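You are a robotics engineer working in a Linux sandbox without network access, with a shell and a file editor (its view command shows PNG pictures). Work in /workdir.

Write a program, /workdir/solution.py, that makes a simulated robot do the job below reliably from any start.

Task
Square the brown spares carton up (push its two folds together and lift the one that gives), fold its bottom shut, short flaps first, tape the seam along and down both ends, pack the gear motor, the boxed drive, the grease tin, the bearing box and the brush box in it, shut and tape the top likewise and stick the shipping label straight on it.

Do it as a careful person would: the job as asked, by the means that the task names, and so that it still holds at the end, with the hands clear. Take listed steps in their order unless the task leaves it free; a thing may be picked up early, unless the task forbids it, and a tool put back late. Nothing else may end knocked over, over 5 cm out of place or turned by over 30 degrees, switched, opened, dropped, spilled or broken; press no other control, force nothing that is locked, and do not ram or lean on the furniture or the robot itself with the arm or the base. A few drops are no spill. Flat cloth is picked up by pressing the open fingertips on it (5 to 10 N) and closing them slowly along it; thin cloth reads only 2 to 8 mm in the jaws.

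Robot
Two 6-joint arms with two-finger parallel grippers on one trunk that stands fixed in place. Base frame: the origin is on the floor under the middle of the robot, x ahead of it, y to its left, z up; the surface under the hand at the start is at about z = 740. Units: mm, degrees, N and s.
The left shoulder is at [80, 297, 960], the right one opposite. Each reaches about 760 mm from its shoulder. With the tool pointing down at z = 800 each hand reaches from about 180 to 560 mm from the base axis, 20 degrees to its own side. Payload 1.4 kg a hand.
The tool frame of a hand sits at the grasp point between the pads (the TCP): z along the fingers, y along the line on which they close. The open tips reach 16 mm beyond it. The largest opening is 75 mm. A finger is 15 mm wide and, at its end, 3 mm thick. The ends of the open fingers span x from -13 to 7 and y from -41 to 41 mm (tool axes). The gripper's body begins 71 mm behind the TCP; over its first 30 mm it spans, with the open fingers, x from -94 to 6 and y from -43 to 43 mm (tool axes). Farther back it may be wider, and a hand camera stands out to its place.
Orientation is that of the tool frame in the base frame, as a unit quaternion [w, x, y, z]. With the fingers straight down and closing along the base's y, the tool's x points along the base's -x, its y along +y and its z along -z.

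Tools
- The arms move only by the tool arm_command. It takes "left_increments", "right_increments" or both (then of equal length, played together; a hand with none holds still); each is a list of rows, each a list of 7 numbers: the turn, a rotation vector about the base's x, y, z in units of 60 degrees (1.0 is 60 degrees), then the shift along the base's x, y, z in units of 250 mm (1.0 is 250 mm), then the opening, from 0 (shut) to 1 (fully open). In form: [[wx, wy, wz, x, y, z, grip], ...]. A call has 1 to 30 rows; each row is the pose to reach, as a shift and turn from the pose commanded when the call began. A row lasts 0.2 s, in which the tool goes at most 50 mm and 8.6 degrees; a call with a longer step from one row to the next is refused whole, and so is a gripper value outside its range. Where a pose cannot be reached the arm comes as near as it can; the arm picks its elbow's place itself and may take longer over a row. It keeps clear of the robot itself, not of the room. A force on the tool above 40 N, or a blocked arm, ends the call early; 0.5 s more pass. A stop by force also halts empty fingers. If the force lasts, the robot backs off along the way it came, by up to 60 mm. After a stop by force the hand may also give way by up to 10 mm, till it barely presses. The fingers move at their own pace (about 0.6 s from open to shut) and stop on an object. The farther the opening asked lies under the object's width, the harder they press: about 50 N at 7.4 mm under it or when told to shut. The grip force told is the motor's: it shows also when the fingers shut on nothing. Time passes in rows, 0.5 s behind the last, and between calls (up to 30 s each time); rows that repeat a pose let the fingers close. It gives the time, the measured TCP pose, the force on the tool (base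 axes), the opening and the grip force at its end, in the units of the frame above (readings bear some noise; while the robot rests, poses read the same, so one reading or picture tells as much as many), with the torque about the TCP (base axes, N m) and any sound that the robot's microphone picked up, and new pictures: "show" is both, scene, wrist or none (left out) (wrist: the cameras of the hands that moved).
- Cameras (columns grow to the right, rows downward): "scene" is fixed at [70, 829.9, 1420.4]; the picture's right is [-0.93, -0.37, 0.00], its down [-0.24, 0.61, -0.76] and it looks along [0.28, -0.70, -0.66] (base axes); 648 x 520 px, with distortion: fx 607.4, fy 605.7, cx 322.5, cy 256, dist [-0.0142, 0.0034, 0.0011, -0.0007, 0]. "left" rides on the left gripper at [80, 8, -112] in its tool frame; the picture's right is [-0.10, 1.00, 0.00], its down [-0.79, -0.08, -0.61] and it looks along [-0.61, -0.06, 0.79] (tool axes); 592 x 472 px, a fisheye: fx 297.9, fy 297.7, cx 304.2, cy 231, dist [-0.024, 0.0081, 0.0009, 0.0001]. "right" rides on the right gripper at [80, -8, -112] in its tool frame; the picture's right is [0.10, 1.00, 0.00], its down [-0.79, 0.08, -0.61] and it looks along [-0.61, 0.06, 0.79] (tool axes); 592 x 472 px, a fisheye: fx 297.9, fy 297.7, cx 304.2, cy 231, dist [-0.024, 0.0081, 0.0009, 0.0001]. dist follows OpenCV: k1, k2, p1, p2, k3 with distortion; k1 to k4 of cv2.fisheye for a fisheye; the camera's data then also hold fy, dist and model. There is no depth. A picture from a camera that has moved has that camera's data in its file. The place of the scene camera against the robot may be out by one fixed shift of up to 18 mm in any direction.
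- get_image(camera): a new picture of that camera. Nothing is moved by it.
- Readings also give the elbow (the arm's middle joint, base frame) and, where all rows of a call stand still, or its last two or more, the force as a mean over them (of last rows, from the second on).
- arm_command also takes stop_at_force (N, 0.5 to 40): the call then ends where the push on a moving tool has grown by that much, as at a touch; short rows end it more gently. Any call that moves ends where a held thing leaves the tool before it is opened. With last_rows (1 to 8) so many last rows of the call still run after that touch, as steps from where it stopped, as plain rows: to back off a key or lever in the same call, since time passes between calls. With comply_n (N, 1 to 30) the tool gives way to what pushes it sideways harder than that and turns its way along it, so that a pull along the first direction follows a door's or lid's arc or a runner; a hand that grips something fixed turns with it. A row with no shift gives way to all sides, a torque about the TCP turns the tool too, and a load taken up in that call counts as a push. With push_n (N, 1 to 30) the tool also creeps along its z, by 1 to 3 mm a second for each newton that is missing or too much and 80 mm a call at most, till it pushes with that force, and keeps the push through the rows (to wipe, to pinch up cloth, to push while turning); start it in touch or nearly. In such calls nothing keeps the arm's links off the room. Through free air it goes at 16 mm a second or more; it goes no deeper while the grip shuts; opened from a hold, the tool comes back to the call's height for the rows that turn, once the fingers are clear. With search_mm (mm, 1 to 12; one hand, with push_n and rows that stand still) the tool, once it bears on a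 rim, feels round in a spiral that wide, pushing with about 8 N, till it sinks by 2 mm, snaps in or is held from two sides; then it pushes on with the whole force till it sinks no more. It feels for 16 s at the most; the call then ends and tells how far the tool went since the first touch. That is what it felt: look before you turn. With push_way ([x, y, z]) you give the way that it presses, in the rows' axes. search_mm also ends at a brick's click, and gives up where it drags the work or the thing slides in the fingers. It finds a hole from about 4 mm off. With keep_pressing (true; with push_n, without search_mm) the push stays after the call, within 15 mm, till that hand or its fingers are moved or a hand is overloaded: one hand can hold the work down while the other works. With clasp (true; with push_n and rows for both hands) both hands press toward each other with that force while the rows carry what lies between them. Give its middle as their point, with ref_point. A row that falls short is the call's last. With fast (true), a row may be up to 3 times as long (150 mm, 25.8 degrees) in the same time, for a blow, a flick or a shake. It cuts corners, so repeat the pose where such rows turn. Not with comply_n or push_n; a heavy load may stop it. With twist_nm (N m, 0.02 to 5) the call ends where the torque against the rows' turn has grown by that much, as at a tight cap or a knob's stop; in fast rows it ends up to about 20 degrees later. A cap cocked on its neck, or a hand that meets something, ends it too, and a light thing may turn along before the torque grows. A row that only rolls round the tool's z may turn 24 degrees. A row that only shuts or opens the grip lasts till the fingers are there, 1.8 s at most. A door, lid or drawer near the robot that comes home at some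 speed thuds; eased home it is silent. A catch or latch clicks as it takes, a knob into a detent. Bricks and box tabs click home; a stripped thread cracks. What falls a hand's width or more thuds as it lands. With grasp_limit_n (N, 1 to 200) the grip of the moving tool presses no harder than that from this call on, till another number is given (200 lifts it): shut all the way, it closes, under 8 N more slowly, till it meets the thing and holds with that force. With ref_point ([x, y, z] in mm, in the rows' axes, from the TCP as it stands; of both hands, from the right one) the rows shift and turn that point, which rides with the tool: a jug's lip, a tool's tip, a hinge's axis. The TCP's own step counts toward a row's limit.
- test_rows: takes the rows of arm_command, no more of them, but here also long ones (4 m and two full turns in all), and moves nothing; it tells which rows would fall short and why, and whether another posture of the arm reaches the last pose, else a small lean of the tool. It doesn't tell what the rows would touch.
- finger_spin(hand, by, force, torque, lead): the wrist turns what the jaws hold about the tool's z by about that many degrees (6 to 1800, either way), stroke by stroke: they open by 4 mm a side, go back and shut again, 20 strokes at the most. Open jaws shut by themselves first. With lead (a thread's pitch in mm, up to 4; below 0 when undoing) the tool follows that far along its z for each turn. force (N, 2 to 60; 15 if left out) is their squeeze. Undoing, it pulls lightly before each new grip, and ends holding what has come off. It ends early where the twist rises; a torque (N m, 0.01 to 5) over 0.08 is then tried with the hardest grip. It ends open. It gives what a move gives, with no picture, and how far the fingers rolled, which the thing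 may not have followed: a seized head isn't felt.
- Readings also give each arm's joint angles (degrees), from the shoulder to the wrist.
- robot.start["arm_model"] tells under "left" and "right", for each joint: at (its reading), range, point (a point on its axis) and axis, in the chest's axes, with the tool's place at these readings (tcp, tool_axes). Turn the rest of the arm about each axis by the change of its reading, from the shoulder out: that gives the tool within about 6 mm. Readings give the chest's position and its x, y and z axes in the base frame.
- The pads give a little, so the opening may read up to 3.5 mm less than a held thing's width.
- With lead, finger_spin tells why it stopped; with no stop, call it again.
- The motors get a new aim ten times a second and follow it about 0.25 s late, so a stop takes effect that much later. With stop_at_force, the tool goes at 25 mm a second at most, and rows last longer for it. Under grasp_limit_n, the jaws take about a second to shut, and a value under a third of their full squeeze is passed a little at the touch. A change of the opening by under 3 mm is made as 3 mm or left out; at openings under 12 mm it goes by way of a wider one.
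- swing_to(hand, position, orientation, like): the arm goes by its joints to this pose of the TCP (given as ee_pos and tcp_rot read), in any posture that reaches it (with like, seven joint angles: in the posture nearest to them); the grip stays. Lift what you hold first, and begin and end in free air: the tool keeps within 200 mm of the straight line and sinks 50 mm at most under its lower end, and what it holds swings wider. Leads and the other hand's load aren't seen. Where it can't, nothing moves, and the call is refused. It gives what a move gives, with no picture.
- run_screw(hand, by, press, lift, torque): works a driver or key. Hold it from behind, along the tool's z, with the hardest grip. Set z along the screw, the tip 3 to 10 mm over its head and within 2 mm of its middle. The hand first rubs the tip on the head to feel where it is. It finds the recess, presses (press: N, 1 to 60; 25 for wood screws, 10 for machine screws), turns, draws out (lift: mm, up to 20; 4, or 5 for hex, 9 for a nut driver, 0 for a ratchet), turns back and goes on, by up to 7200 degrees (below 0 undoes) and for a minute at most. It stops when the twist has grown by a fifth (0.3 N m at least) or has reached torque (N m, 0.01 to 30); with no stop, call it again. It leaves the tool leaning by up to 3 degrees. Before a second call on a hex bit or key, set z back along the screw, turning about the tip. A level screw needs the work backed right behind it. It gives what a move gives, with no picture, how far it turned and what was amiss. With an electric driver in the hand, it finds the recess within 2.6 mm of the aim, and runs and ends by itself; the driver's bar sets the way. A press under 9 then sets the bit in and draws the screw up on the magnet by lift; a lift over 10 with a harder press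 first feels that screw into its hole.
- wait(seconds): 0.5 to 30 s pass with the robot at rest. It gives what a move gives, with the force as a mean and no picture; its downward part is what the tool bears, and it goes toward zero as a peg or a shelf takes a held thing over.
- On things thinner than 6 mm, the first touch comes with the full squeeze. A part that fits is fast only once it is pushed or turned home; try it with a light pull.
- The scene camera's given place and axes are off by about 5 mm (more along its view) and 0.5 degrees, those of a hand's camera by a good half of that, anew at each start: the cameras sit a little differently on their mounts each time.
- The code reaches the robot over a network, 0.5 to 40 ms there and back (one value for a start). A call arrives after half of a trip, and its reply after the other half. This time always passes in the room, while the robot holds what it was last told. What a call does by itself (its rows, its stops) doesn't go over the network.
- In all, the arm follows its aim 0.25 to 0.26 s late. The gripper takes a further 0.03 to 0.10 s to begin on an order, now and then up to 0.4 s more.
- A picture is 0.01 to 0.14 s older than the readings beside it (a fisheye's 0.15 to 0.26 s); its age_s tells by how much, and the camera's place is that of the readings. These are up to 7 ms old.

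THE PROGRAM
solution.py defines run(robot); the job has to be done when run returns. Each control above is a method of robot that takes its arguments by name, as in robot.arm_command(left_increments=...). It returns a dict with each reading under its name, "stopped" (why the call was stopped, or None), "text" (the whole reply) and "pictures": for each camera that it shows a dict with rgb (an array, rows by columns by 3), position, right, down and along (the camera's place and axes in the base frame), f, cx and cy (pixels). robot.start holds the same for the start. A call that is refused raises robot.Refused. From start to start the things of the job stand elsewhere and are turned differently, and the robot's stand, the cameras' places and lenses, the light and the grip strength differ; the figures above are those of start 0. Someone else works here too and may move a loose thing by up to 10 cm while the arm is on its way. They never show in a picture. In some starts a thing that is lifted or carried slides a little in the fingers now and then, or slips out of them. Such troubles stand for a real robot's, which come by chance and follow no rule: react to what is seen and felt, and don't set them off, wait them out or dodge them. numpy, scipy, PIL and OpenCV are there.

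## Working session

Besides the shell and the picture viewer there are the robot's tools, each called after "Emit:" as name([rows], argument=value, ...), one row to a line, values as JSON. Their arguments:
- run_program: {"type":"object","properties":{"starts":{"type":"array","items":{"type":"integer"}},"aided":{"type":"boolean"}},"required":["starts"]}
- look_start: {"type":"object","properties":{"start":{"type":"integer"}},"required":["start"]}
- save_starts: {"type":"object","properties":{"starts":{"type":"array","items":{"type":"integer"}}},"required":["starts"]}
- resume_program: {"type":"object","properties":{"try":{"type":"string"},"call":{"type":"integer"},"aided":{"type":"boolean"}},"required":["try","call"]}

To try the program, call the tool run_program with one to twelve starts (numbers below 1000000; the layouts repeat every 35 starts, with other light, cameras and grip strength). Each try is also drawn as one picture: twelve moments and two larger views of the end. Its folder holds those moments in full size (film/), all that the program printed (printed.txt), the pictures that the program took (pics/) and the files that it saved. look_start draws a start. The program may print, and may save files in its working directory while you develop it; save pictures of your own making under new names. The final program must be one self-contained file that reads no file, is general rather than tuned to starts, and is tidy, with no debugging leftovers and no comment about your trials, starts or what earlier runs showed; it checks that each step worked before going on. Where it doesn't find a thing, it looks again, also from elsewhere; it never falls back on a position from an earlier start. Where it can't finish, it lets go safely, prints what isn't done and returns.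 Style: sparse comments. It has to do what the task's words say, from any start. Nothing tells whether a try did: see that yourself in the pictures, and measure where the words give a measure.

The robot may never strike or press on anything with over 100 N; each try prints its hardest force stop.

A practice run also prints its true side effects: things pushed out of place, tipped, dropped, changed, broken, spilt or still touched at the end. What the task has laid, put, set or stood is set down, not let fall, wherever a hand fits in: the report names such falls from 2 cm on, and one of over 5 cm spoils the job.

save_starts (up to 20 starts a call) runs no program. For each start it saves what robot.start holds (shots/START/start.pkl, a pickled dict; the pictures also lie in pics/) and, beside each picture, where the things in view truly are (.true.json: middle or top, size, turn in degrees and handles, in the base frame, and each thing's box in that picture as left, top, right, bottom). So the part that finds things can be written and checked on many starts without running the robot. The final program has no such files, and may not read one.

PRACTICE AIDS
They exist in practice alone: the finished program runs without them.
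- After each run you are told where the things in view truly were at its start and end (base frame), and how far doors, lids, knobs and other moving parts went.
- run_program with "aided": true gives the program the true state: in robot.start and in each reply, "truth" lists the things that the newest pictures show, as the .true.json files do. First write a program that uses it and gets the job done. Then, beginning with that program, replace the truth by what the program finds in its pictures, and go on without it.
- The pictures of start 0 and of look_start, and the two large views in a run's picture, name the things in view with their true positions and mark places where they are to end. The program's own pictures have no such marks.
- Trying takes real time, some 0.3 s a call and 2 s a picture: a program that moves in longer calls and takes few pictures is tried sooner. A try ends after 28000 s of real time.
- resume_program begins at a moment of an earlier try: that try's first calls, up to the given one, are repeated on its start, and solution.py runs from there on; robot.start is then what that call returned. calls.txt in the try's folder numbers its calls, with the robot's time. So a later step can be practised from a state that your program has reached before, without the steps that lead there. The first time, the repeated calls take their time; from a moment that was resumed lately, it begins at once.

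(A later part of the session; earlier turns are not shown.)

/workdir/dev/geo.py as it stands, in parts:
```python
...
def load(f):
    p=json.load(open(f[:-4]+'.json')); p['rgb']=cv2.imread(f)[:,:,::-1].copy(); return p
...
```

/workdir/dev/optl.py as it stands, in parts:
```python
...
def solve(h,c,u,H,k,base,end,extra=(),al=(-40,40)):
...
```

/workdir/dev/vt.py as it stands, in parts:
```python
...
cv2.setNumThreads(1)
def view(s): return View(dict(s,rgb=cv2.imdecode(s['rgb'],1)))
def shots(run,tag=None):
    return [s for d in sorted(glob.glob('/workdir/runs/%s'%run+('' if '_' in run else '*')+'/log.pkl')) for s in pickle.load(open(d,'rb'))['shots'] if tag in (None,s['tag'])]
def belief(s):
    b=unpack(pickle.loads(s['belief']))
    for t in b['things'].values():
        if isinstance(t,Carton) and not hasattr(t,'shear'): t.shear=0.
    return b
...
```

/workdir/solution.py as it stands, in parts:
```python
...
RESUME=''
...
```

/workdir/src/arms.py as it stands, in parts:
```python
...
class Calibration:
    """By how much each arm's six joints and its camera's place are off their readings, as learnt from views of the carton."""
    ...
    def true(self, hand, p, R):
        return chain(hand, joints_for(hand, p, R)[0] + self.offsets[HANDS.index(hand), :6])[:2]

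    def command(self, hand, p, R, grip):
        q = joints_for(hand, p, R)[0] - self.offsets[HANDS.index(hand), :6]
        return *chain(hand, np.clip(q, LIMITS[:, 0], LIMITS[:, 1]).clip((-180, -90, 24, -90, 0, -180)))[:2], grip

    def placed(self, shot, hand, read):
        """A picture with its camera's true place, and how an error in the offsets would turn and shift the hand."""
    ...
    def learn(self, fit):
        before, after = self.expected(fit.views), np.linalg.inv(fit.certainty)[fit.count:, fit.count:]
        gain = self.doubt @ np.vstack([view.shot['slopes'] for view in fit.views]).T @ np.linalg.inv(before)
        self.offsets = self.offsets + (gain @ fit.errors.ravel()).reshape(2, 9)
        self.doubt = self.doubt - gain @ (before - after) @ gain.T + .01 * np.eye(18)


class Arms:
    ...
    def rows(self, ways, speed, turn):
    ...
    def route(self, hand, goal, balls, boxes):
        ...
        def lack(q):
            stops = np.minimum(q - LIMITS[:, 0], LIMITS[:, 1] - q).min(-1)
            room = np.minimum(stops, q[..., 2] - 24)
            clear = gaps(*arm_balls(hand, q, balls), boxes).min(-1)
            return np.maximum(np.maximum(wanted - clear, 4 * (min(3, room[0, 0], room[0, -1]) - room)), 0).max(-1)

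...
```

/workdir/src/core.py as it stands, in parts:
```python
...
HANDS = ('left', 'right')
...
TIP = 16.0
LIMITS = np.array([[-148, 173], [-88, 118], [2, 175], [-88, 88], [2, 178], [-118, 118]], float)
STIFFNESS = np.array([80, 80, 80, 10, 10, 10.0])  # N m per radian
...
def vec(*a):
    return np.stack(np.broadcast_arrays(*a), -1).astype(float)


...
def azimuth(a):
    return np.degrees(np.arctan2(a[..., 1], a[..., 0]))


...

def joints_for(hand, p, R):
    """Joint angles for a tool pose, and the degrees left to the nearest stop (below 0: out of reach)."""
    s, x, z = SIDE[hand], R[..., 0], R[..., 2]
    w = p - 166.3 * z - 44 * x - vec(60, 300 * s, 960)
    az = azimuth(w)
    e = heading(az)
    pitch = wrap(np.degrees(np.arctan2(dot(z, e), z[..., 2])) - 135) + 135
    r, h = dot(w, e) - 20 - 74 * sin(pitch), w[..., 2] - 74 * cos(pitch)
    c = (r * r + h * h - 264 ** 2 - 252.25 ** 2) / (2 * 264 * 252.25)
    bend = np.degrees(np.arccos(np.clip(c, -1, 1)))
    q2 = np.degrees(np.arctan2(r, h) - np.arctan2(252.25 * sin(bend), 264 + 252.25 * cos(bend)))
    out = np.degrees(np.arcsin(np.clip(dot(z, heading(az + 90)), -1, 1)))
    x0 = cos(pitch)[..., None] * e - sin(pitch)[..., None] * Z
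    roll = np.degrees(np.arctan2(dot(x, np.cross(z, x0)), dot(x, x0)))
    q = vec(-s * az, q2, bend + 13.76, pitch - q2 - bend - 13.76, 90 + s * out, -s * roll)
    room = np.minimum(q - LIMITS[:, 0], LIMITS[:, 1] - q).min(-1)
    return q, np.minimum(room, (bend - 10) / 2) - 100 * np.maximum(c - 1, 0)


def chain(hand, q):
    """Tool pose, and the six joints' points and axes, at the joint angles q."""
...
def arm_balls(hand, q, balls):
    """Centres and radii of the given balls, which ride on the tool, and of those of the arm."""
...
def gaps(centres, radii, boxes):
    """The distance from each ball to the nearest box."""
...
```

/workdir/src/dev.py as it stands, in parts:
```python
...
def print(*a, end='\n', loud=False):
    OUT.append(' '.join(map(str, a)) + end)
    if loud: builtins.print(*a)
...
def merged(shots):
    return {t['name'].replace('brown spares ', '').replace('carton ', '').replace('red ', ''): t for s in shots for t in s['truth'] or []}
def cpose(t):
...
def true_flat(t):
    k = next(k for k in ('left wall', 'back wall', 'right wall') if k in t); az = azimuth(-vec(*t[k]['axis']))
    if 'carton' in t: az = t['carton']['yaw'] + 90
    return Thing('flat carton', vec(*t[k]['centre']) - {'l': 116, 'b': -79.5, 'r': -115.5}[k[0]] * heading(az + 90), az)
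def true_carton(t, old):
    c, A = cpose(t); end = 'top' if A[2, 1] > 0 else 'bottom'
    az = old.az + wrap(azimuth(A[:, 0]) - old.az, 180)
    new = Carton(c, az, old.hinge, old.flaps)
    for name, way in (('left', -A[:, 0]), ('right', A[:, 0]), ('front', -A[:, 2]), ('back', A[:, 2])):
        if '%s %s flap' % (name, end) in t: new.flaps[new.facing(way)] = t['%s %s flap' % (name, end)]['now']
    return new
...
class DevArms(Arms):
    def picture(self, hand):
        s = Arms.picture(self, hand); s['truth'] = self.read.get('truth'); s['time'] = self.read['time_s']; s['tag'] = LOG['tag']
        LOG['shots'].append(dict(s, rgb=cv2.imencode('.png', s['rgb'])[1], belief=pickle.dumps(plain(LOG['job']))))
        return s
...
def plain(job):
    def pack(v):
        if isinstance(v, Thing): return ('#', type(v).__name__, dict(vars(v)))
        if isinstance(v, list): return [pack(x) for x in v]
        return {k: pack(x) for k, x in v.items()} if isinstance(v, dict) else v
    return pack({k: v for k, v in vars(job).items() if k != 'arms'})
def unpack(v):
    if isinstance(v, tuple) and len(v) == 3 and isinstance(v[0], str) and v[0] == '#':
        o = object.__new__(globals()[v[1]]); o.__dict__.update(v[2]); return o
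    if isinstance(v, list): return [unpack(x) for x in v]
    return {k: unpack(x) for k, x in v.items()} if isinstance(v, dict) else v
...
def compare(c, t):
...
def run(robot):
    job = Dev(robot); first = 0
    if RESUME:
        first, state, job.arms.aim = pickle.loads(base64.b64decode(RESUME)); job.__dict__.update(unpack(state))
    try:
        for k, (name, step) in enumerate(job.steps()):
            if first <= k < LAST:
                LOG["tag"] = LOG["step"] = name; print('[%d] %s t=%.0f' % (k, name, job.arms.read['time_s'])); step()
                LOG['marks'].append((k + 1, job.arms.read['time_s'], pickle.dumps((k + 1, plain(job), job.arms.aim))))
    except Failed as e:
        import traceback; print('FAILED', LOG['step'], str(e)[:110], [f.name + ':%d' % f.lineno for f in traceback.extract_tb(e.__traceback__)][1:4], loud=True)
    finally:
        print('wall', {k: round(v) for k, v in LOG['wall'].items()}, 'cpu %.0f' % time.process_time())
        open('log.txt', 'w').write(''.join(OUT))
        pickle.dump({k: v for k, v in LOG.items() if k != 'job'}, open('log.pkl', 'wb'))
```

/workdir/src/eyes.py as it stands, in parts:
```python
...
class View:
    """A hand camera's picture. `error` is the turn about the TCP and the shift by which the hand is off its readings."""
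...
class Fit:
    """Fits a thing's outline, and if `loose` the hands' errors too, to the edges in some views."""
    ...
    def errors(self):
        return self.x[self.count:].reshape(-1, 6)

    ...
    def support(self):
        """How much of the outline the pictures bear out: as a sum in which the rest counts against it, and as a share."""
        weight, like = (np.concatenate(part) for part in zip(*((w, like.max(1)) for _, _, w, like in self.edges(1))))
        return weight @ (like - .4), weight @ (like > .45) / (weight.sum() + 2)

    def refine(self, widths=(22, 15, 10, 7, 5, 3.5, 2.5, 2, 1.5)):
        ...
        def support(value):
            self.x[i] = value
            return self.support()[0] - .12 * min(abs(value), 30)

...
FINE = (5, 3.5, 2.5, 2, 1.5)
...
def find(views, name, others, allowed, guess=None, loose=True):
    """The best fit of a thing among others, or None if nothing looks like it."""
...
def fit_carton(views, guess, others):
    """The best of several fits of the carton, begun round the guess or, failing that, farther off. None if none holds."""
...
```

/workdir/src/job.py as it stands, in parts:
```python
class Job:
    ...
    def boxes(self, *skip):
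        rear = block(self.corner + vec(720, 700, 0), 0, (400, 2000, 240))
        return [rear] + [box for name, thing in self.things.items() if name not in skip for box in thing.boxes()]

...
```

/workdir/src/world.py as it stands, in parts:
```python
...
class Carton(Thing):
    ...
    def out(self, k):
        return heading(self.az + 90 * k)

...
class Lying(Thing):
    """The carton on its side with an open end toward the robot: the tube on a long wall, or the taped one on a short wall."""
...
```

```bash
cd /workdir/src; python3 - <<'E'
s=open('core.py').read()
s=s.replace("[2, 175]","[24, 175]")
s=s.replace("""    room = np.minimum(q - LIMITS[:, 0], LIMITS[:, 1] - q).min(-1)
    return q, np.minimum(room, (bend - 10) / 2) - 100 * np.maximum(c - 1, 0)
""","""    return q, joint_room(q) - 100 * np.maximum(c - 1, 0)
""")
s=s.replace('''def joints_for(''','''def joint_room(q):
    return (np.minimum(q - LIMITS[:, 0], LIMITS[:, 1] - q) * (1, 1, .5, 1, 1, 1)).min(-1)


def joints_for(''')
open('core.py','w').write(s)
s=open('arms.py').read()
s=s.replace("np.clip(q, LIMITS[:, 0], LIMITS[:, 1]).clip((-180, -90, 24, -90, 0, -180)))","np.clip(q, *LIMITS.T))")
s=s.replace("""            stops = np.minimum(q - LIMITS[:, 0], LIMITS[:, 1] - q).min(-1)
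            room = np.minimum(stops, q[..., 2] - 24)
            clear = gaps(*arm_balls(hand, q, balls), boxes).min(-1)
""","""            room, clear = joint_room(q), gaps(*arm_balls(hand, q, balls), boxes).min(-1)
""")
open('arms.py','w').write(s)
s=open('dev.py').read()
s=s.replace("first, state, job.arms.aim = pickle.loads(base64.b64decode(RESUME)); job.__dict__.update(unpack(state))",
"first, state, job.arms.sent, *cal = pickle.loads(base64.b64decode(RESUME)); job.__dict__.update(unpack(state)); job.arms.calibration.__dict__.update(*cal)")
s=s.replace("plain(job), job.arms.aim)","plain(job), job.arms.sent, dict(vars(job.arms.calibration)))")
s=s.replace("LOG['shots'].append(dict(s, rgb=","LOG['shots'].append(dict(s, calibration=dict(vars(s['calibration'])), rgb=")
open('dev.py','w').write(s)
s=open('../dev/vt.py').read()
s=s.replace("def view(s): return View(dict(s,rgb=cv2.imdecode(s['rgb'],1)))","""def view(s,cal=None):
    s=dict(s,rgb=cv2.imdecode(s['rgb'],1))
    if 'calibration' not in s or cal:
        cal=cal or Calibration(); h=s['hand']
        if 'calibration' in s:
            old=Calibration(); old.__dict__.update(s['calibration']); i=HANDS.index(h)
            rd={k:(*old.command(k,*v[:2],0)[:2],v[2]) for k,v in s['poses'].items()}; p,R=s['poses'][h][:2]
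            s=dict(s,poses=rd,position=rd[h][0]+rd[h][1]@(R.T@(s['position']-p)-old.offsets[i,6:]))
        s=cal.placed(s,h,s['poses'][h][:2]); s['poses']={k:(*cal.true(k,*v[:2]),v[2]) for k,v in s['poses'].items()}
    else:
        c=Calibration(); c.__dict__.update(s['calibration']); s['calibration']=c
    return View(s)""")
open('../dev/vt.py','w').write(s)
E
cat > /workdir/dev/replay.py <<'E'
# replay.py RUN...: learns the calibration again from a run's pictures; prints each view's true error before it is learnt from
exec(open('/workdir/dev/vt.py').read())
NOTE=lambda *a:None
class Scene(Thing):
    def __init__(s,parts): s.name='carton'; s.parts=parts; s.centre=vec(0,0,0); s.az=0
    def outline(s): return s.parts
    def varied(s,x): return s
class Wide(Calibration):
    def expected(s,views): return np.diag(np.tile((6,6,6,20,20,20.),len(views))**2)
def true_boxes(t,b):
    c=b['things'].get('carton')
    if c is None or c.name=='flat carton': return true_flat(t).outline()
    p,A=cpose(t)
    if c.name=='carton': return true_carton(t,c).outline()
    if c.name=='tube': return Lying('tube',p,azimuth(A[:,1])).outline()
    return Lying('lying carton',p+38.5*A[:,1],azimuth(-A[:,1])).outline()
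def true_error(s,t,cal):
    v=view(s,cal); v.shot['calibration']=Wide()
    f=Fit([v],Scene(true_boxes(t,belief(s))),(1,)).refine((30,22,15,10,7)+FINE+(1.5,))
    return f.errors[0],f.support()[1]
if __name__=='__main__':
  for r in sys.argv[1:]:
    L=shots(r); cal=Calibration(); S=[s for s in L if s['tag'].startswith('survey')]; t=merged(S)
    fit=find([view(s,cal) for s in S],'flat carton',[],1); cal.learn(fit); print(r,compare(fit.thing,t),cal.offsets.ravel())
    E=[]
    for s in L:
        if s['hand']!='left' or not s['tag'].startswith(('look/see','square')): continue
        G=[x for x in L if abs(x['time']-s['time'])<.5 and x['tag']==s['tag']]; t=merged(G); b=belief(s); c=b['things']['carton']
        try: errs=[true_error(x,t,cal) for x in G]
        except Exception as e: errs=[]
        fit=fit_carton([view(x,cal) for x in G],c,[box for k,v in b['things'].items() if k!='carton' for box in v.boxes()])
        if fit and fit.support()[1]>.75: cal.learn(fit)
        E+=[e for e,sh in errs if sh>.75]
        print(' %3d %-6s'%(s['time'],c.name[:6]),*['%s %.2f'%(e,sh) for e,sh in errs],fit and '%.2f %s'%(fit.support()[1],compare(fit.thing,t)))
    print(' rms',np.sqrt((np.array(E)**2).mean(0)),'\n',cal.offsets,'\n',np.sqrt(np.diag(cal.doubt)))
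E
cd /workdir; (python3 dev/replay.py 102_start13 102_start7 > /tmp/r1.txt 2>&1 &  python3 dev/replay.py 102_start1 102_start0 > /tmp/r2.txt 2>&1; wait); cat /tmp/r1.txt /tmp/r2.txt
```

```text
102_start13 flat(-14,6,0) [-1.7 -1.3 -0.8  1.9 -1.5  1.5  0.   0.5 -0.9 -3.1  0.1  0.8  2.5 -4.1  1.9  0.2 -0.7  0. ]
  21 flat c [ 1.4  1.1  1.   3.3 -1.9 -8.1] 0.87 [  0.   -0.1   0.3  11.1 -11.6  -3.1] 0.87 0.87 flat(-10,4,-1)
  23 flat c [ 0.3 -0.5  0.  -0.5 -2.8  1.6] 0.75 [ 0.3 -0.4  0.4 10.6 -0.3 -0.6] 0.77 0.77 flat(-7,2,0)
  61 tube   [ 0.5 -1.2  0.3  8.3  0.1  0.6] 0.92 [-0.2 -1.   0.3  3.8 -1.9 -6.9] 0.93 0.94 tube(-7,1,0)
  90 carton [-1.4  0.1  0.  -0.2 -8.5 -4.7] 0.84 [-0.6 -0.6  0.5  3.3 -0.8  2.8] 0.93 0.88 cart(-1,4,0)
 123 carton [-0.5 -0.3 -0.2  5.2  4.4 -5.9] 0.87 [-1.5  0.8  0.4  6.3  2.8 -0.5] 0.90 0.87 cart(-4,-1,0)
 144 carton [-1.2 -1.1 -0.5  2.8  3.4 -3.2] 0.87 [-1.5 -0.  -0.6  1.8  4.   1.3] 0.82 0.88 cart(-1,0,0)
 198 carton [-0.9  0.4 -0.1  2.3 -4.8 -4.7] 0.89 [ 0.4  0.7  0.2  2.8 -1.2  0. ] 0.77 0.95 cart(2,3,0)
 223 carton [-1.7 -0.3 -0.3  2.7  6.9 -9.7] 0.93 [-0.7  1.3  1.1 12.4  0.4  1.2] 0.91 0.94 cart(-4,-4,0)
 rms [1.  0.8 0.5 6.1 4.7 4.5] 
 [[-1.  -0.9  0.8 -0.  -1.8  1.5 -0.3  2.4 -1.5]
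 [-3.3  0.1  0.9  2.4 -3.3  2.3  0.7 -2.2 -1. ]] 
 [0.5 0.7 0.8 0.6 0.3 0.5 1.7 1.5 1.8 0.4 0.6 0.7 0.5 0.3 0.5 1.6 1.4 1.7]
102_start7 flat(-17,5,-1) [ 0.5 -0.9 -0.8  2.1  0.6 -2.4  0.   0.8 -0.9 -1.6  0.4  1.3  3.2 -1.9 -2.1  0.  -1.   0.2]
  20 flat c [  1.1   0.6   1.7   8.8 -11.5  -4.9] 0.83 [ 0.3 -0.7  1.8 21.7 -6.6 -3.1] 0.85 0.85 flat(-16,3,-2)
  22 flat c [ 0.3 -0.8  0.6  6.5 -7.7 -2.4] 0.78 [ 0.1 -0.3  1.8 24.1 -0.9 -3.1] 0.85 0.83 flat(-17,4,-2)
  59 tube   [ 0.3 -0.8  1.3 13.1 -2.1  0.6] 0.94 [ 0.4 -1.3  0.8 10.8 -2.5 -6.6] 0.96 0.96 tube(-13,1,-1)
  84 carton [-7.7  0.6  5.1 15.3 10.5 23.5] 0.28 [-9.7 -1.7  5.6 16.9 33.9 26.3] 0.31 None
  90 carton [ -2.4   0.    2.   -8.7 -10.6  11.2] 0.11 [ 4.5 -2.4 -2.6 -0.4 -6.9  0.4] 0.06 None
  95 carton [-5.3 -1.4  2.9  6.6 -2.2  6.7] 0.12 [ -2.9   4.9   4.3 -23.3   0.3   4.9] 0.23 None
 rms [ 0.5  0.8  1.4 15.6  6.4  3.9] 
 [[ 1.3 -0.8 -0.1  1.4  0.9 -1.8  0.4  1.5 -0.8]
 [-1.6  0.8  1.   2.9 -1.9 -2.3 -0.2 -1.6  1.1]] 
 [0.6 0.7 0.8 0.7 0.4 0.7 1.9 1.8 1.8 0.7 0.7 0.8 0.6 0.4 0.6 1.9 1.8 1.8]
102_start1 flat(-10,9,1) [ 0.5 -0.1 -0.3  3.1  2.3 -0.8 -0.1  0.  -0.7 -0.2  0.2  0.5 -0.8 -1.5 -0.2  0.2 -0.3  0.4]
  20 flat c [ 0.3 -0.1 -1.1 12.6 -3.3 -2.8] 0.86 [ 0.3 -0.4 -1.4  6.6 -9.   0.9] 0.86 0.87 flat(-10,6,1)
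  22 flat c [ -0.4  -1.1  -2.5  18.2 -10.4  -5.6] 0.89 [ 0.1 -1.1 -1.2  2.6 -3.3 -2.4] 0.78 0.91 flat(-10,7,3)
  61 tube   [ 0.4 -1.  -0.6 11.9 -5.2  0.7] 0.96 [ 0.7 -0.6 -1.2  3.8 -9.3 -6.2] 0.96 0.97 tube(-7,8,1)
  86 carton [-0.4  0.2 -2.4 11.   1.  -0.4] 0.78 [-1.7 -0.  -3.1  1.6  1.6 -5. ] 0.73 0.86 cart(-8,10,3)
 114 carton [-0.4 -0.5 -1.5  9.3 -2.3 -3.4] 0.87 [-1.2  0.1 -1.8  4.8 -3.1 -1.1] 0.84 0.89 cart(-8,7,2)
 136 carton [-1.5 -0.2 -1.6 11.  -2.3 -6.2] 0.85 [-0.5 -0.2 -1.8  5.8 -7.7  0.3] 0.83 0.91 cart(-6,9,2)
 190 carton [-0.   0.6 -1.8  9.4 -4.4 -5.9] 0.87 [ 0.3  0.6 -1.2 -0.7 -6.8  2.1] 0.83 0.93 cart(-1,10,2)
 216 carton [-1.8 -1.3 -1.5  6.2 -5.4 -4.5] 0.88 [-0.7  0.7 -1.3  3.6 -9.4  0.7] 0.86 0.89 cart(-3,9,2)
 319 carton [-0.   0.5 -1.7  7.1 -6.6 -4. ] 0.83 [-0.2  2.  -0.9  9.4 -9.7 -1. ] 0.73 0.80 cart(-4,9,2)
 339 lying  [-1.5  1.3 -1.6 14.4 -0.6 -1.7] 0.95 [-1.3 -0.2 -0.4  5.3 -8.8 10.5] 0.95 0.95 lyin(-8,8,1)
 362 carton [-0.6 -0.6 -1.3  6.3 -4.9 -6.8] 0.96 [ 0.2 -0.4 -0.3  2.2 -7.6 -3. ] 0.83 0.94 cart(-3,8,0)
 382 carton [  0.2  -0.2  -0.9   3.5 -10.4  -5.4] 0.91 [ 0.1 -0.7 -0.7  1.1 -8.4 -3.8] 0.91 0.93 cart(-3,7,1)
 403 carton [ 0.1 -1.1 -0.6  5.6 -9.9 -5. ] 0.97 [-0.7 -0.4 -0.9  1.6 -2.9 -4.8] 0.96 0.98 cart(-4,8,1)
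 451 carton [  0.8  -0.8  -0.4   5.2 -10.1  -0.1] 0.98 [ 0.2 -0.3  0.  -0.7 -3.1 -3.6] 0.89 0.98 cart(-3,7,1)
 484 carton [  0.7   0.   -0.9   4.1 -10.7  -3.7] 0.94 [ 0.  -0.5 -1.   1.5 -6.4 -2.9] 0.91 0.97 cart(-3,7,1)
 rms [0.7 0.7 1.3 7.7 6.9 4.2] 
 [[-0.8 -0.2  1.4  1.1  1.5 -1.7  0.4  1.1  1.1]
 [ 1.   0.2  0.4 -1.4  0.1  0.5  0.5  1.1 -0.6]] 
 [0.4 0.6 0.7 0.5 0.3 0.4 1.5 1.1 1.7 0.4 0.5 0.6 0.5 0.3 0.4 1.3 1.1 1.7]
102_start0 flat(-18,11,0) [-0.3 -0.7 -0.4  2.7  1.3 -2.6  0.2  0.2 -0.7  0.7  0.1  0.4  1.8 -3.1 -1.4  0.  -0.4 -0.1]
  21 flat c [ 1.  -1.  -0.9 13.8 -7.3 -3.3] 0.87 [  0.7  -0.5  -1.2  18.  -13.4  -1.6] 0.82 0.86 flat(-16,8,1)
  23 flat c [ -0.2  -1.9   0.2   7.1 -11.8  -4.7] 0.82 [ 0.7 -1.9 -0.5 11.8 -6.5 -3.4] 0.83 0.83 flat(-12,9,0)
  63 tube   [  0.5  -0.6   0.    9.6 -11.    1.8] 0.97 [ 0.6 -1.6 -0.4  7.3 -8.  -6. ] 0.97 0.98 tube(-9,8,0)
  87 carton [-0.5 -0.9  0.1  7.8 -1.9 -8.7] 0.90 [-1.6 -0.7  0.1  2.5 -5.6 -1. ] 0.84 0.87 cart(-7,7,0)
 114 carton [-1.  -0.5  0.3  9.3 -3.9 -7.9] 0.89 [-0.8 -0.8 -0.5  8.6 -3.9  0.4] 0.86 0.88 cart(-12,5,0)
 134 carton [-0.5 -1.  -1.3 11.6 -7.5 -5.4] 0.83 [-0.5 -0.4 -1.   7.6 -5.4  1.5] 0.86 0.91 cart(-6,8,1)
 187 carton [-0.7  0.4 -0.1  3.3 -6.4 -8.8] 0.84 [-1.3 -0.1 -0.2  5.8 -8.9 -0.4] 0.81 0.90 cart(-1,8,0)
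 212 carton [-1.6 -0.7  0.   6.5 -1.7 -4.1] 0.91 [-1.7 -0.4  0.1  8.6 -4.6  7.2] 0.95 0.93 cart(-6,5,0)
 312 carton [-1.  -0.2  0.5  0.7 -6.7 -7. ] 0.80 [-1.8  0.9 -0.  14.5 -3.9  5.3] 0.69 0.86 cart(-5,9,0)
 331 lying  [-0.5 -0.9 -1.2  9.6 -1.9  2.1] 0.91 [-0.2 -0.4  0.8  9.6 -8.1  1.3] 0.93 0.92 lyin(-9,5,0)
 rms [0.9 0.9 0.7 9.2 7.3 4.9] 
 [[-0.2 -0.2  0.8  0.2  0.8 -3.5  0.9 -1.7 -0.1]
 [-1.2  0.4 -0.2  1.4 -2.8 -2.5  1.9  3.3 -0.2]] 
 [0.4 0.6 0.7 0.5 0.3 0.5 1.6 1.4 1.7 0.4 0.6 0.6 0.5 0.3 0.5 1.5 1.3 1.7]
```

```bash
cd /workdir; ls data; ls runs | awk -F_ '{print $1}' | uniq | tail -30 | tr '\n' ' '; for d in runs/0[89]*/ runs/1*/; do [ -f $d/log.pkl ] && echo -n "$(basename $d):$(du -k $d/log.pkl | cut -f1) "; done; cat dev/survey.py
```

```text
corners.json
survey0.pkl
survey1.pkl
survey10.pkl
survey11.pkl
survey12.pkl
survey2.pkl
survey3.pkl
survey4.pkl
survey6.pkl
survey7.pkl
survey8.pkl
survey9.pkl
073 074 075 076 077 078 079 080 081 082 083 084 085 086 087 088 089 090 091 092 093 094 095 096 097 098 099 100 101 102 080_start5:4244 081_start5:1248 082_start5:4776 083_start5:1908 084_start5:1068 085_start5:1436 086_start5:4320 087_start5:1432 088_start5:2544 089_start5:2548 090_start5:4620 091_start5:4260 092_start5:7748 093_start5:4 094_start5:4624 095_start5:4708 096_start0:2396 096_start1:3200 096_start10:2552 096_start11:3460 096_start12:1608 096_start2:3268 096_start3:1604 096_start4:3384 096_start6:3116 096_start7:2456 096_start8:3328 096_start9:3128 097_start0:2436 097_start13:3828 097_start2:4044 098_start0:3996 098_start13:6084 098_start2:6488 099_start0:4820 099_start13:4596 099_start2:4864 100_start0:7608 100_start13:7260 101_start0:3112 102_start0:13280 102_start1:25364 102_start13:11208 102_start7:7380 # collects the survey truth and pictures of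 the runs into data/
import glob,pickle,re
for d in sorted(glob.glob('/workdir/runs/*')):
    if int(d.split('/')[-1][:3])<96: continue
    try: L=[s for s in pickle.load(open(d+'/log.pkl','rb'))['shots'] if s['tag'] in ('look round','survey/survey')]
    except Exception: continue
    if L: pickle.dump(L,open('/workdir/data/survey%d.pkl'%(int(d.split('start')[-1])%35),'wb'))
```

```bash
cd /workdir; cat > dev/errs.py <<'E'
# errs.py RUN...: the true error of every view of the carton, against the plain readings -> data/errs/RUN.pkl
import os,sys; NAMES=sys.argv[1:]; __name__='x'
exec(open('/workdir/dev/replay.py').read()); os.makedirs('/workdir/data/errs',exist_ok=True)
for r in NAMES:
    L=shots(r); out=[]
    for s in L:
        if not s['tag'].startswith(('look/see','survey','square','look round')) or not s['truth'] or 'poses' not in s: continue
        t=merged([x for x in L if abs(x['time']-s['time'])<.5 or x['tag']==s['tag'] and s['tag'] in ('look round','survey/survey')])
        try:
            v=view(s,Calibration()); v.shot['calibration']=Wide()
            boxes=true_boxes(t,belief(s)) if 'belief' in s else true_flat(t).outline()
            f=Fit([v],Scene(boxes),(1,)).refine((30,22,15,10,7)+FINE+(1.5,))
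        except Exception as e: continue
        h=s['hand']; p,R,_=v.shot['poses'][h]
        out.append(dict(run=r,time=s['time'],tag=s['tag'],hand=h,q=joints_for(h,p,R)[0],e=f.errors[0],share=f.support()[1],info=f.certainty[1:,1:]))
    pickle.dump(out,open('/workdir/data/errs/%s.pkl'%r,'wb')); print(r,len(out),sum(o['share']>.75 for o in out))
E
(python3 dev/errs.py 102_start0 102_start1 096_start10 096_start11 096_start12 096_start3 096_start4 > /tmp/r1.txt 2>&1 & python3 dev/errs.py 102_start13 102_start7 099_start2 098_start2 096_start6 096_start8 096_start9 092_start5 090_start5 086_start5 > /tmp/r2.txt 2>&1; wait); cat /tmp/r1.txt /tmp/r2.txt
```

```text
102_start0 26 25
102_start1 36 34
096_start10 4 4
096_start11 4 4
096_start12 4 4
096_start3 4 4
096_start4 4 4
102_start13 22 22
102_start7 18 12
099_start2 12 12
098_start2 16 10
096_start6 4 4
096_start8 4 4
096_start9 4 4
092_start5 4 4
090_start5 0 0
086_start5 0 0
```

```bash
cd /workdir; cat > dev/flex.py <<'E'
exec(open('/workdir/dev/vt.py').read())
D=[d for f in glob.glob('/workdir/data/errs/*.pkl') for d in pickle.load(open(f,'rb')) if d['share']>.78]
starts=sorted({d['run'].split('start')[1] for d in D}); print(len(D),starts)
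def torques(h,q):
    p,R,pts,ax=chain(h,q)
    ms=[((pts[1]+pts[2])/2,1.0,2),((pts[2]+pts[3])/2,.8,3),(pts[4],.5,4),(p+R@vec(-30,0,-110),.8,6)]
    return np.array([sum(ax[i]@np.cross(c-pts[i],-9.81*m*Z)/1000 for c,m,n in ms if i<n) for i in range(6)])
def feats(d,model):
    h,q=d['hand'],d['q']; p,R,pts,ax=chain(h,q); J=np.vstack([ax.T,np.radians(np.cross(ax,p-pts).T)]); T=torques(h,q); F=[];P=[]
    if 'flex' in model: F+=[J[:,i]*T[i] for i in range(1,6)]; P+=[1,1,3,3,3]
    if 'play' in model: F+=[J[:,i]*np.tanh(T[i]/(.3 if i<3 else .08)) for i in range(1,6)]; P+=[2]*5
    if 'const' in model: F+=[J[:,i] for i in range(6)]; P+=[2]*6
    if 'tool' in model: F+=list(np.vstack([0*R,R]).T); P+=[5]*3
    own=np.zeros((6,len(starts),2,9)); own[:,starts.index(d['run'].split('start')[1]),HANDS.index(h)]=np.hstack([J,np.vstack([0*R,R])])
    return np.hstack([np.array(F).reshape(-1,6).T,own.reshape(6,-1)]),P
for model in ('','const','flex','play','flex play','flex const','flex play const tool'):
    H=0;g=0;rows=[]
    for d in D:
        A,P=feats(d,model); W=np.linalg.inv(np.linalg.inv(d['info'])+np.diag(vec(.4,.4,.4,2,2,2)**2)); H=H+A.T@W@A; g=g+A.T@W@d['e']; rows.append((A,W,d['e']))
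    pr=np.concatenate([P,np.tile((1.8,1.2,1.2,2.2,2.2,2.2,2,2,2),2*len(starts))]); x=np.linalg.solve(H+np.diag(pr**-2.),g)
    r=np.array([e-A@x for A,W,e in rows]); chi=sum(a@W@a for a,(_,W,_) in zip(r,rows)); own=x[len(P):].reshape(-1,9)
    print('%-22s chi %.0f + %.0f'%(model,chi,((x/pr)**2).sum()),'rms',np.sqrt((r**2).mean(0)),'shared',np.round(x[:len(P)],2).tolist(),'\n    own mean',own.mean(0),'sd',own.std(0))
print(np.array([torques(d['hand'],d['q']) for d in D]).mean(0),np.array([torques(d['hand'],d['q']) for d in D]).std(0))
E
python3 dev/flex.py
```

```text
146 ['0', '1', '10', '11', '12', '13', '2', '3', '4', '5', '6', '7', '8', '9']
                       chi 2248 + 205 rms [0.8 0.9 0.6 5.2 4.9 6.7] shared [] 
    own mean [-0.9  0.6 -0.3  0.8 -0.4 -1.3 -0.3 -0.4 -0.6] sd [1.4 0.9 0.9 1.2 1.9 1.9 2.4 1.5 1.6]
const                  chi 2232 + 180 rms [0.8 0.9 0.6 5.1 5.  6.9] shared [-0.96, 1.02, -1.0, 1.19, -0.39, -1.36] 
    own mean [-0.   0.  -0.   0.1 -0.  -0.1  0.  -0.4 -0.5] sd [1.4 0.9 1.  1.3 1.9 1.9 2.4 1.5 1.6]
flex                   chi 2186 + 191 rms [0.8 0.9 0.6 5.2 4.9 6.7] shared [0.07, 0.0, 1.33, 1.26, 0.57] 
    own mean [-0.8  0.3 -0.4  0.5 -0.4 -1.2 -0.2 -0.4 -0.4] sd [1.4 0.9 0.8 1.2 1.9 1.9 2.3 1.5 1.5]
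play                   chi 2199 + 197 rms [0.8 0.9 0.6 5.1 4.9 6.8] shared [0.99, -1.0, 0.42, 0.29, 0.11] 
    own mean [-0.8  0.  -0.   0.8 -0.4 -1.2  0.2 -0.4 -0.4] sd [1.4 0.9 0.9 1.2 1.9 1.9 2.4 1.5 1.5]
flex play              chi 2154 + 196 rms [0.8 0.9 0.6 5.1 4.9 6.8] shared [0.06, 0.53, 1.12, 0.9, 0.75, 0.63, -3.05, -0.08, 0.09, 0.03] 
    own mean [-0.8  0.  -0.   0.9 -0.4 -1.2  0.2 -0.4 -0.4] sd [1.4 0.9 0.9 1.2 1.9 1.9 2.4 1.6 1.4]
flex const             chi 2154 + 175 rms [0.8 0.9 0.6 5.1 4.9 6.9] shared [0.07, 0.51, 0.94, 1.31, 1.07, -0.96, 0.68, -3.12, 0.95, -0.44, -1.34] 
    own mean [-0.   0.  -0.   0.  -0.  -0.1  0.2 -0.4 -0.3] sd [1.4 1.  0.9 1.2 1.9 1.9 2.4 1.5 1.4]
flex play const tool   chi 2143 + 170 rms [0.8 0.9 0.6 5.  4.9 6.9] shared [0.03, 0.68, 1.11, 0.89, 0.77, 0.64, -1.93, -0.19, 0.09, 0.03, -0.92, 0.64, -1.93, 0.68, -0.4, -1.3, 2.12, -1.44, -2.78] 
    own mean [-0.   0.  -0.   0.  -0.  -0.1  0.  -0.  -0. ] sd [1.3 1.  0.9 1.2 1.9 1.9 2.2 1.6 1.5]
[ 0.   4.7  4.2  0.3  0.1 -0. ] [0.  1.3 0.2 0.1 0.1 0. ]
```

```bash
cd /workdir; cat >> dev/flex.py <<'E'
for d,a in sorted(zip(D,r),key=lambda v:(v[0]['run'],v[0]['hand'],v[0]['time'])):
    if d['run'] in ('102_start1','102_start13','096_start4','096_start9','092_start5'): print(d['run'][4:],d['hand'][0],'%3d'%d['time'],d['tag'][:10],np.round(d['q']),d['e'],a,np.sqrt(np.diag(np.linalg.inv(d['info'])))[3:])
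E
python3 dev/flex.py | tail -70
```

```text
flex const             chi 2154 + 175 rms [0.8 0.9 0.6 5.1 4.9 6.9] shared [0.07, 0.51, 0.94, 1.31, 1.07, -0.96, 0.68, -3.12, 0.95, -0.44, -1.34] 
    own mean [-0.   0.  -0.   0.  -0.  -0.1  0.2 -0.4 -0.3] sd [1.4 1.  0.9 1.2 1.9 1.9 2.4 1.5 1.4]
flex play const tool   chi 2143 + 170 rms [0.8 0.9 0.6 5.  4.9 6.9] shared [0.03, 0.68, 1.11, 0.89, 0.77, 0.64, -1.93, -0.19, 0.09, 0.03, -0.92, 0.64, -1.93, 0.68, -0.4, -1.3, 2.12, -1.44, -2.78] 
    own mean [-0.   0.  -0.   0.  -0.  -0.1  0.  -0.  -0. ] sd [1.3 1.  0.9 1.2 1.9 1.9 2.2 1.6 1.5]
[ 0.   4.7  4.2  0.3  0.1 -0. ] [0.  1.3 0.2 0.1 0.1 0. ]
start5 l   1 look round [  2. -12. 101.  80.  90.   2.] [ 0.5  0.9 -1.1  6.7 -1.9  4.7] [ 0.   0.7 -0.1  2.8 -0.4 -0.3] [3.  2.  5.6]
start5 l   2 look round [14.  4. 78. 78. 90.  2.] [ 1.5  0.7 -0.4  2.7 -7.   9.9] [ 0.8  0.3  0.5  0.7 -4.5  7.8] [5.6 3.3 4.2]
start5 r   1 look round [  2. -11. 101.  81.  90.   2.] [  2.7   1.5  -1.1   2.8 -13.4 -10.7] [ 0.5 -0.1  0.5  1.5 -6.4 -8.1] [2.7 1.6 5.3]
start5 r   2 look round [13.  4. 78. 78. 90.  1.] [ 2.1  1.8 -1.6 -1.8 -9.9 -6.3] [ 0.6 -0.5 -0.4 -5.2  1.8  0.6] [5.2 2.7 4. ]
start4 l   1 look round [  2. -11. 100.  81.  90.   2.] [2.8 0.4 0.8 4.4 4.5 9. ] [ 0.4  0.2 -0.2  2.  -0.6  2.9] [2.4 2.7 6.9]
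start4 l   2 look round [14.  4. 78. 78. 91.  2.] [2.8 0.7 1.7 2.6 1.5 9.5] [ 0.5  0.7  0.4  0.9 -3.4  6.3] [3.3 3.3 5.7]
start4 r   1 look round [  2. -11. 100.  81.  90.   2.] [  2.5  -0.1   2.2   4.   -4.1 -13.2] [  0.6  -0.6   0.6   2.   -1.7 -13.4] [2.4 2.5 8.4]
start4 r   2 look round [13.  4. 78. 79. 90.  1.] [ 2.1  0.6  1.9  1.2 -8.5 -6.4] [ 0.9 -0.5  0.  -1.  -3.7 -3.9] [2.9 2.5 5.5]
start9 l   2 look round [  2. -12. 101.  81.  90.   2.] [-0.8 -0.1 -4.3  9.1  8.2  2.8] [-0.9  0.2 -1.   5.9  6.8 -6.6] [4.2 6.8 9.6]
start9 l   3 look round [14.  4. 78. 78. 91.  2.] [ 1.   0.6 -2.7  3.3 -0.7 13. ] [ 0.3  0.7  0.5  1.9 -2.7  6. ] [2.5 5.4 5. ]
start9 r   2 look round [  3. -12. 101.  81.  91.   2.] [ -0.7   1.5   1.2   6.1  -9.2 -10.5] [ 0.1 -0.2  0.5  5.4  0.8 -8.6] [3.3 2.5 8.1]
start9 r   3 look round [13.  4. 78. 78. 91.  2.] [ -0.9   1.4   0.5   0.8 -15.2 -11.4] [ 0.7 -0.4 -0.  -2.1 -2.6 -4.9] [2.8 2.  6.7]
start1 l   1 survey/sur [  2. -11. 100.  81.  90.   2.] [ 2.5  3.  -1.7  3.9 -0.1  6.9] [ 0.8  1.2  0.2  5.7 -6.1  9.8] [3.6 1.9 6. ]
start1 l   3 survey/sur [-18.  -2.  86.  78.  90.   2.] [  2.3   3.2  -1.7   3.4 -10.5   5.5] [  1.2   0.5  -0.    7.3 -15.5  11.9] [16.9 12.  15.2]
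start1 l   5 survey/sur [16.  4. 78. 78. 91.  2.] [ 4.   3.4 -0.9 10.1 -4.9  6. ] [  1.5   1.8   0.7  10.6 -11.3  13.9] [6.3 2.8 3.8]
start1 l  20 look/see_c [ 18.   4. 114.  50.  66.   6.] [ 3.3  1.4 -1.8  3.6  4.4 -3.2] [ 1.2  0.9 -0.1  4.2 -0.9  5.4] [1.9 1.7 2.8]
start1 l  22 square/run [ -9.  25. 117.  32.  55.  -3.] [ 1.7  1.5 -3.5  8.2 -7.5 -6.8] [ -0.    1.2  -1.8   8.2 -12.2   2.6] [3.5 1.1 2.9]
start1 l  61 look/see_c [17.  7. 92. 69. 57. 23.] [ 3.5  0.5 -1.2  2.4  1.  -2.3] [ 1.3  0.2  0.3  2.8 -2.3  7.8] [1.1 0.9 1.1]
start1 l  86 look/see_c [ 50.   8.  68.  82.  97. -31.] [ 3.2 -0.1 -2.7  8.7 12.8  0.2] [ 0.1 -0.3 -1.1  3.3  7.8  7.1] [1.1 1.4 1.1]
start1 l 114 look/see_c [14. 11. 75. 81. 54. 31.] [ 2.4  0.7 -1.8  1.   5.2 -8. ] [ 0.3  0.5 -0.4  0.8  3.   2.2] [0.9 1.3 1.2]
start1 l 136 look/see_c [13. 11. 75. 80. 54. 34.] [  1.2   1.1  -2.    3.2   5.4 -12. ] [-0.9  0.8 -0.6  3.2  3.3 -1.7] [1.5 1.2 0.9]
start1 l 190 look/see_c [ 50.   7.  70.  80.  99. -33.] [ 3.4  0.4 -2.   9.2  7.4 -6.8] [ 0.3  0.1 -0.5  3.8  2.3 -0.1] [1.4 1.1 1.2]
start1 l 216 look/see_c [12. 15. 70. 82. 55. 31.] [  0.7   0.   -1.6  -0.8   4.2 -11.8] [-1.4 -0.3 -0.2 -0.8  1.9 -1. ] [1.2 1.1 1. ]
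start1 l 319 look/see_c [ 46.  11.  66.  82.  96. -30.] [ 3.3  0.7 -1.9  8.6  6.9 -7. ] [ 0.3  0.3 -0.3  3.6  1.4  0.3] [2.1 1.8 1.1]
start1 l 339 look/see_c [ 58.  -5.  78.  83. 105. -41.] [ 2.1  1.1 -1.8 17.8 11.7 -4.8] [-1.2  1.1 -0.4 11.3  7.9 -1.4] [1.7 1.5 1.3]
start1 l 362 look/see_c [  5.   1. 115.  48.  46.  58.] [  1.2   0.6  -1.3  -1.2   2.1 -16.4] [-0.9  0.2 -0.2 -0.7  2.4 -7.2] [1.6 1.6 1.4]
start1 l 382 look/see_c [ 41.   9.  83.  69.  86. -16.] [  3.2   0.3  -1.4   3.2   4.3 -11.2] [ 0.3 -0.1  0.3  0.4 -2.3 -1.9] [0.9 1.3 1. ]
start1 l 403 look/see_c [  8.   5. 108.  52.  48.  49.] [  2.   -0.   -0.7  -2.3  -1.5 -15.3] [-0.1 -0.4  0.5 -1.4 -2.1 -5.3] [0.9 1.  1.7]
start1 l 451 look/see_c [10. 15. 91. 65. 51. 24.] [  2.3   0.2  -0.8  -2.2   0.1 -11.1] [ 0.4 -0.1  0.6 -1.2 -2.6 -0.2] [1.  1.  2.2]
start1 l 484 look/see_c [ 50.   4.  92.  61.  99. -33.] [ 3.9  0.  -1.1  6.4  3.9 -9.1] [ 0.5 -0.4  0.5  1.9 -2.4 -1.3] [1.  1.3 1.2]
start1 r   1 survey/sur [  1. -11. 101.  81.  90.   1.] [  2.3  -1.   -0.3   8.3 -11.1 -12.4] [  1.7   0.2   0.5   4.9 -10.7 -11.8] [2.2 2.  6. ]
start1 r   5 survey/sur [16.  4. 78. 78. 90.  1.] [ 2.2 -0.8 -0.5  4.7 -7.8 -6.6] [ 1.4 -0.1  0.3  2.3 -7.7 -5.2] [4.9 3.3 4.4]
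start1 r  20 look/see_c [ 33.  16. 100.  49.  69.  10.] [ 1.6  0.  -1.   5.3 -6.9 -1.4] [ 1.   0.4 -0.2  4.  -4.8  1.3] [2.3 1.9 2.6]
start1 r  22 square/run [ 18.  19. 118.  24.  79.  20.] [ 1.4 -0.9 -0.8  0.9 -0.1 -3.9] [ 0.7 -0.1 -0.   1.   1.  -3.5] [2.8 0.5 2.1]
start1 r  61 look/see_c [24. 10. 84. 73. 65. 11.] [ 1.9 -0.5 -0.7  2.4 -4.7 -7.1] [ 1.4  0.   0.  -0.8 -3.2 -4.8] [1.  0.8 1. ]
start1 r 114 look/see_c [13. 11. 75. 82. 55. 29.] [-0.3 -0.1 -1.2  3.   2.7 -2.5] [-0.6  0.5 -0.5 -0.6  4.5 -0.9] [0.9 1.5 1.1]
start1 r 136 look/see_c [17. 13. 70. 82. 59. 27.] [ 0.2 -0.4 -1.5  3.6 -2.5 -1. ] [-0.1  0.2 -0.8 -0.1 -1.2  0.5] [2.2 1.5 1. ]
start1 r 190 look/see_c [ 65. -18. 113.  51. 115. -81.] [ 1.4  0.8 -0.6 -2.3 -2.8 -0.4] [ 0.6  0.1 -0.2 -3.6 -2.7  1.7] [2.4 2.3 1.2]
start1 r 216 look/see_c [ 7.  4. 94. 65. 47. 59.] [-0.1  0.3 -0.7  2.1 -4.2  0. ] [-0.2  0.6 -0.   0.6 -2.5  1.4] [2.3 1.9 1. ]
start1 r 339 look/see_c [ -3.  -8. 102.  74.  41.  62.] [-1.  -0.3 -0.1  5.8 -5.6  9.2] [-1.   0.2  0.6  3.5 -3.5  9.4] [1.7 1.8 1.4]
start1 r 362 look/see_c [32. 12. 81. 71. 76. -1.] [ 0.7 -0.6 -0.1  0.8 -2.  -3.6] [ 0.1 -0.3  0.7 -2.1 -0.8 -0.9] [1.6 1.1 0.9]
start1 r 382 look/see_c [33. 12. 81. 71. 77. -3.] [ 0.6 -1.  -0.4 -0.3 -3.  -4.3] [-0.1 -0.7  0.3 -3.3 -1.9 -1.6] [0.9 1.1 0.9]
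start1 r 403 look/see_c [  8.   5. 108.  53.  49.  49.] [-0.4 -0.8 -0.6  1.3  1.3 -4.7] [-0.6 -0.3  0.1  0.7  3.4 -3.3] [0.8 1.  1.8]
start1 r 451 look/see_c [ 55.   0. 100.  57. 103. -41.] [ 1.  -0.7  0.3 -3.2  1.2 -5. ] [ 0.  -1.   0.9 -4.7  1.9 -2.3] [0.8 1.8 1.1]
start1 r 484 look/see_c [31. 14. 78. 72. 76. -1.] [ 0.4 -1.  -0.5  0.3  1.2 -4.3] [-0.2 -0.7  0.3 -2.7  2.4 -1.6] [0.8 1.1 1.2]
start13 l   1 survey/sur [  2. -11. 100.  81.  90.   3.] [-2.   0.1  3.3  7.3 -2.4  8.7] [ 0.4  0.7  0.3  7.1 -1.7  6.9] [2.9 2.  6.6]
start13 l   2 survey/sur [-18.  -2.  86.  78.  91.   2.] [-1.7 -0.8  1.9  6.5 -3.  14.7] [ 0.6  0.4 -0.7  7.8 -3.4 13. ] [18.   9.4 13.4]
start13 l   4 survey/sur [16.  4. 77. 79. 91.  2.] [-1.8  1.   3.   5.1 -0.6 12.1] [ 0.8  0.7  0.5  6.  -2.3 10.3] [4.7 2.6 5.4]
start13 l  21 look/see_c [ 30.  13. 102.  49.  69.  10.] [0.1 2.3 3.6 4.3 4.1 4.7] [ 1.7  0.9  1.   3.3 -0.9  1.9] [1.8 1.9 2.8]
start13 l  61 look/see_c [19. 10. 87. 70. 59. 22.] [-0.4  0.9  3.   1.8  5.5  9.9] [ 1.3 -0.4  0.5 -0.2  0.2  6.8] [1.2 1.1 1.3]
start13 l  90 look/see_c [ 49.   9.  67.  83.  96. -29.] [-2.4  1.5  2.7 -4.3  2.   0.5] [-0.2 -0.2  0.3 -4.7  0.3 -0.8] [0.9 0.9 0.9]
start13 l 123 look/see_c [14. 11. 74. 83. 56. 27.] [-1.8  1.4  2.3  1.2  8.3  1.9] [-0.1  0.4 -0.3 -1.7  2.9 -2.3] [1.  1.5 1.3]
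start13 l 144 look/see_c [13. 12. 73. 81. 55. 33.] [-2.6  0.5  1.6 -0.2  7.9  3.7] [-0.9 -0.6 -0.9 -2.7  2.  -0.5] [1.6 1.2 1. ]
start13 l 198 look/see_c [ 51.  10.  66.  83.  98. -30.] [-2.5  1.7  1.9 -0.1  0.8 -1.4] [-0.2 -0.1 -0.5 -0.5 -0.8 -2.5] [1.4 1.2 1.1]
start13 l 223 look/see_c [15. 16. 69. 82. 56. 29.] [-3.3  0.9  1.8 -0.1 11.1 -2.6] [-1.6 -0.2 -0.7 -2.9  5.3 -6.8] [1.4 1.3 1. ]
start13 r   1 survey/sur [  2. -12. 101.  81.  90.   2.] [  5.    3.2  -3.9   3.5 -12.1 -10.7] [  1.3  -0.    0.6   9.9  -9.6 -11.4] [2.1 2.5 6.7]
start13 r   2 survey/sur [-18.  -2.  86.  78.  90.   1.] [  5.8   1.   -3.4  -4.5  -2.8 -11. ] [ 1.  -1.   0.5  4.1  0.8 -7.5] [16.2  3.6  8.6]
start13 r   4 survey/sur [15.  3. 79. 77. 91.  1.] [  4.5   4.5  -3.3   1.9 -19.   -8.7] [ 1.6  0.1  0.5  6.9 -9.6 -3.4] [3.7 3.  4.3]
start13 r  21 look/see_c [ 24.   5. 111.  50.  70.   3.] [  2.5   5.5  -3.7   1.5 -20.   -2.7] [ 0.8  0.3  0.5  3.1 -9.  -1.8] [2.5 1.7 3.4]
start13 r  23 square/run [ 10.   8. 134.  11.  81.  18.] [  3.3   3.6  -4.3 -15.2  -5.1  -1. ] [ 0.1 -0.7 -1.  -7.9  5.1  3.6] [5.7 1.1 2.7]
start13 r  61 look/see_c [20.  9. 85. 72. 63. 15.] [  2.6   4.4  -3.6  -1.8 -13.1  -4.9] [ 0.8 -0.8  0.5 -3.1 -1.8 -4.5] [0.8 0.9 0.9]
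start13 r  90 look/see_c [ 65. -14. 104.  60. 115. -69.] [ -1.3   4.4  -2.2   3.9 -15.1 -13.3] [-0.2 -0.7  0.6 -0.6 -5.5 -1.5] [0.9 0.8 0.9]
start13 r 123 look/see_c [15. 11. 75. 81. 55. 30.] [ 1.3  6.  -3.5  3.7 -8.5  2.4] [-0.8  0.9  0.4  0.1  2.6  0.6] [0.9 1.5 1.2]
start13 r 144 look/see_c [17. 13. 70. 82. 59. 27.] [ 1.   5.2 -4.6 -2.3 -8.   2.9] [-1.1  0.1 -0.7 -5.   3.5  2.5] [2.9 1.5 1. ]
start13 r 223 look/see_c [ 6.  3. 94. 68. 47. 54.] [  2.6   6.5  -2.9   8.8 -11.7   4.4] [-0.3  1.3  0.7  5.9  0.1  1.5] [2.5 1.7 1. ]
```

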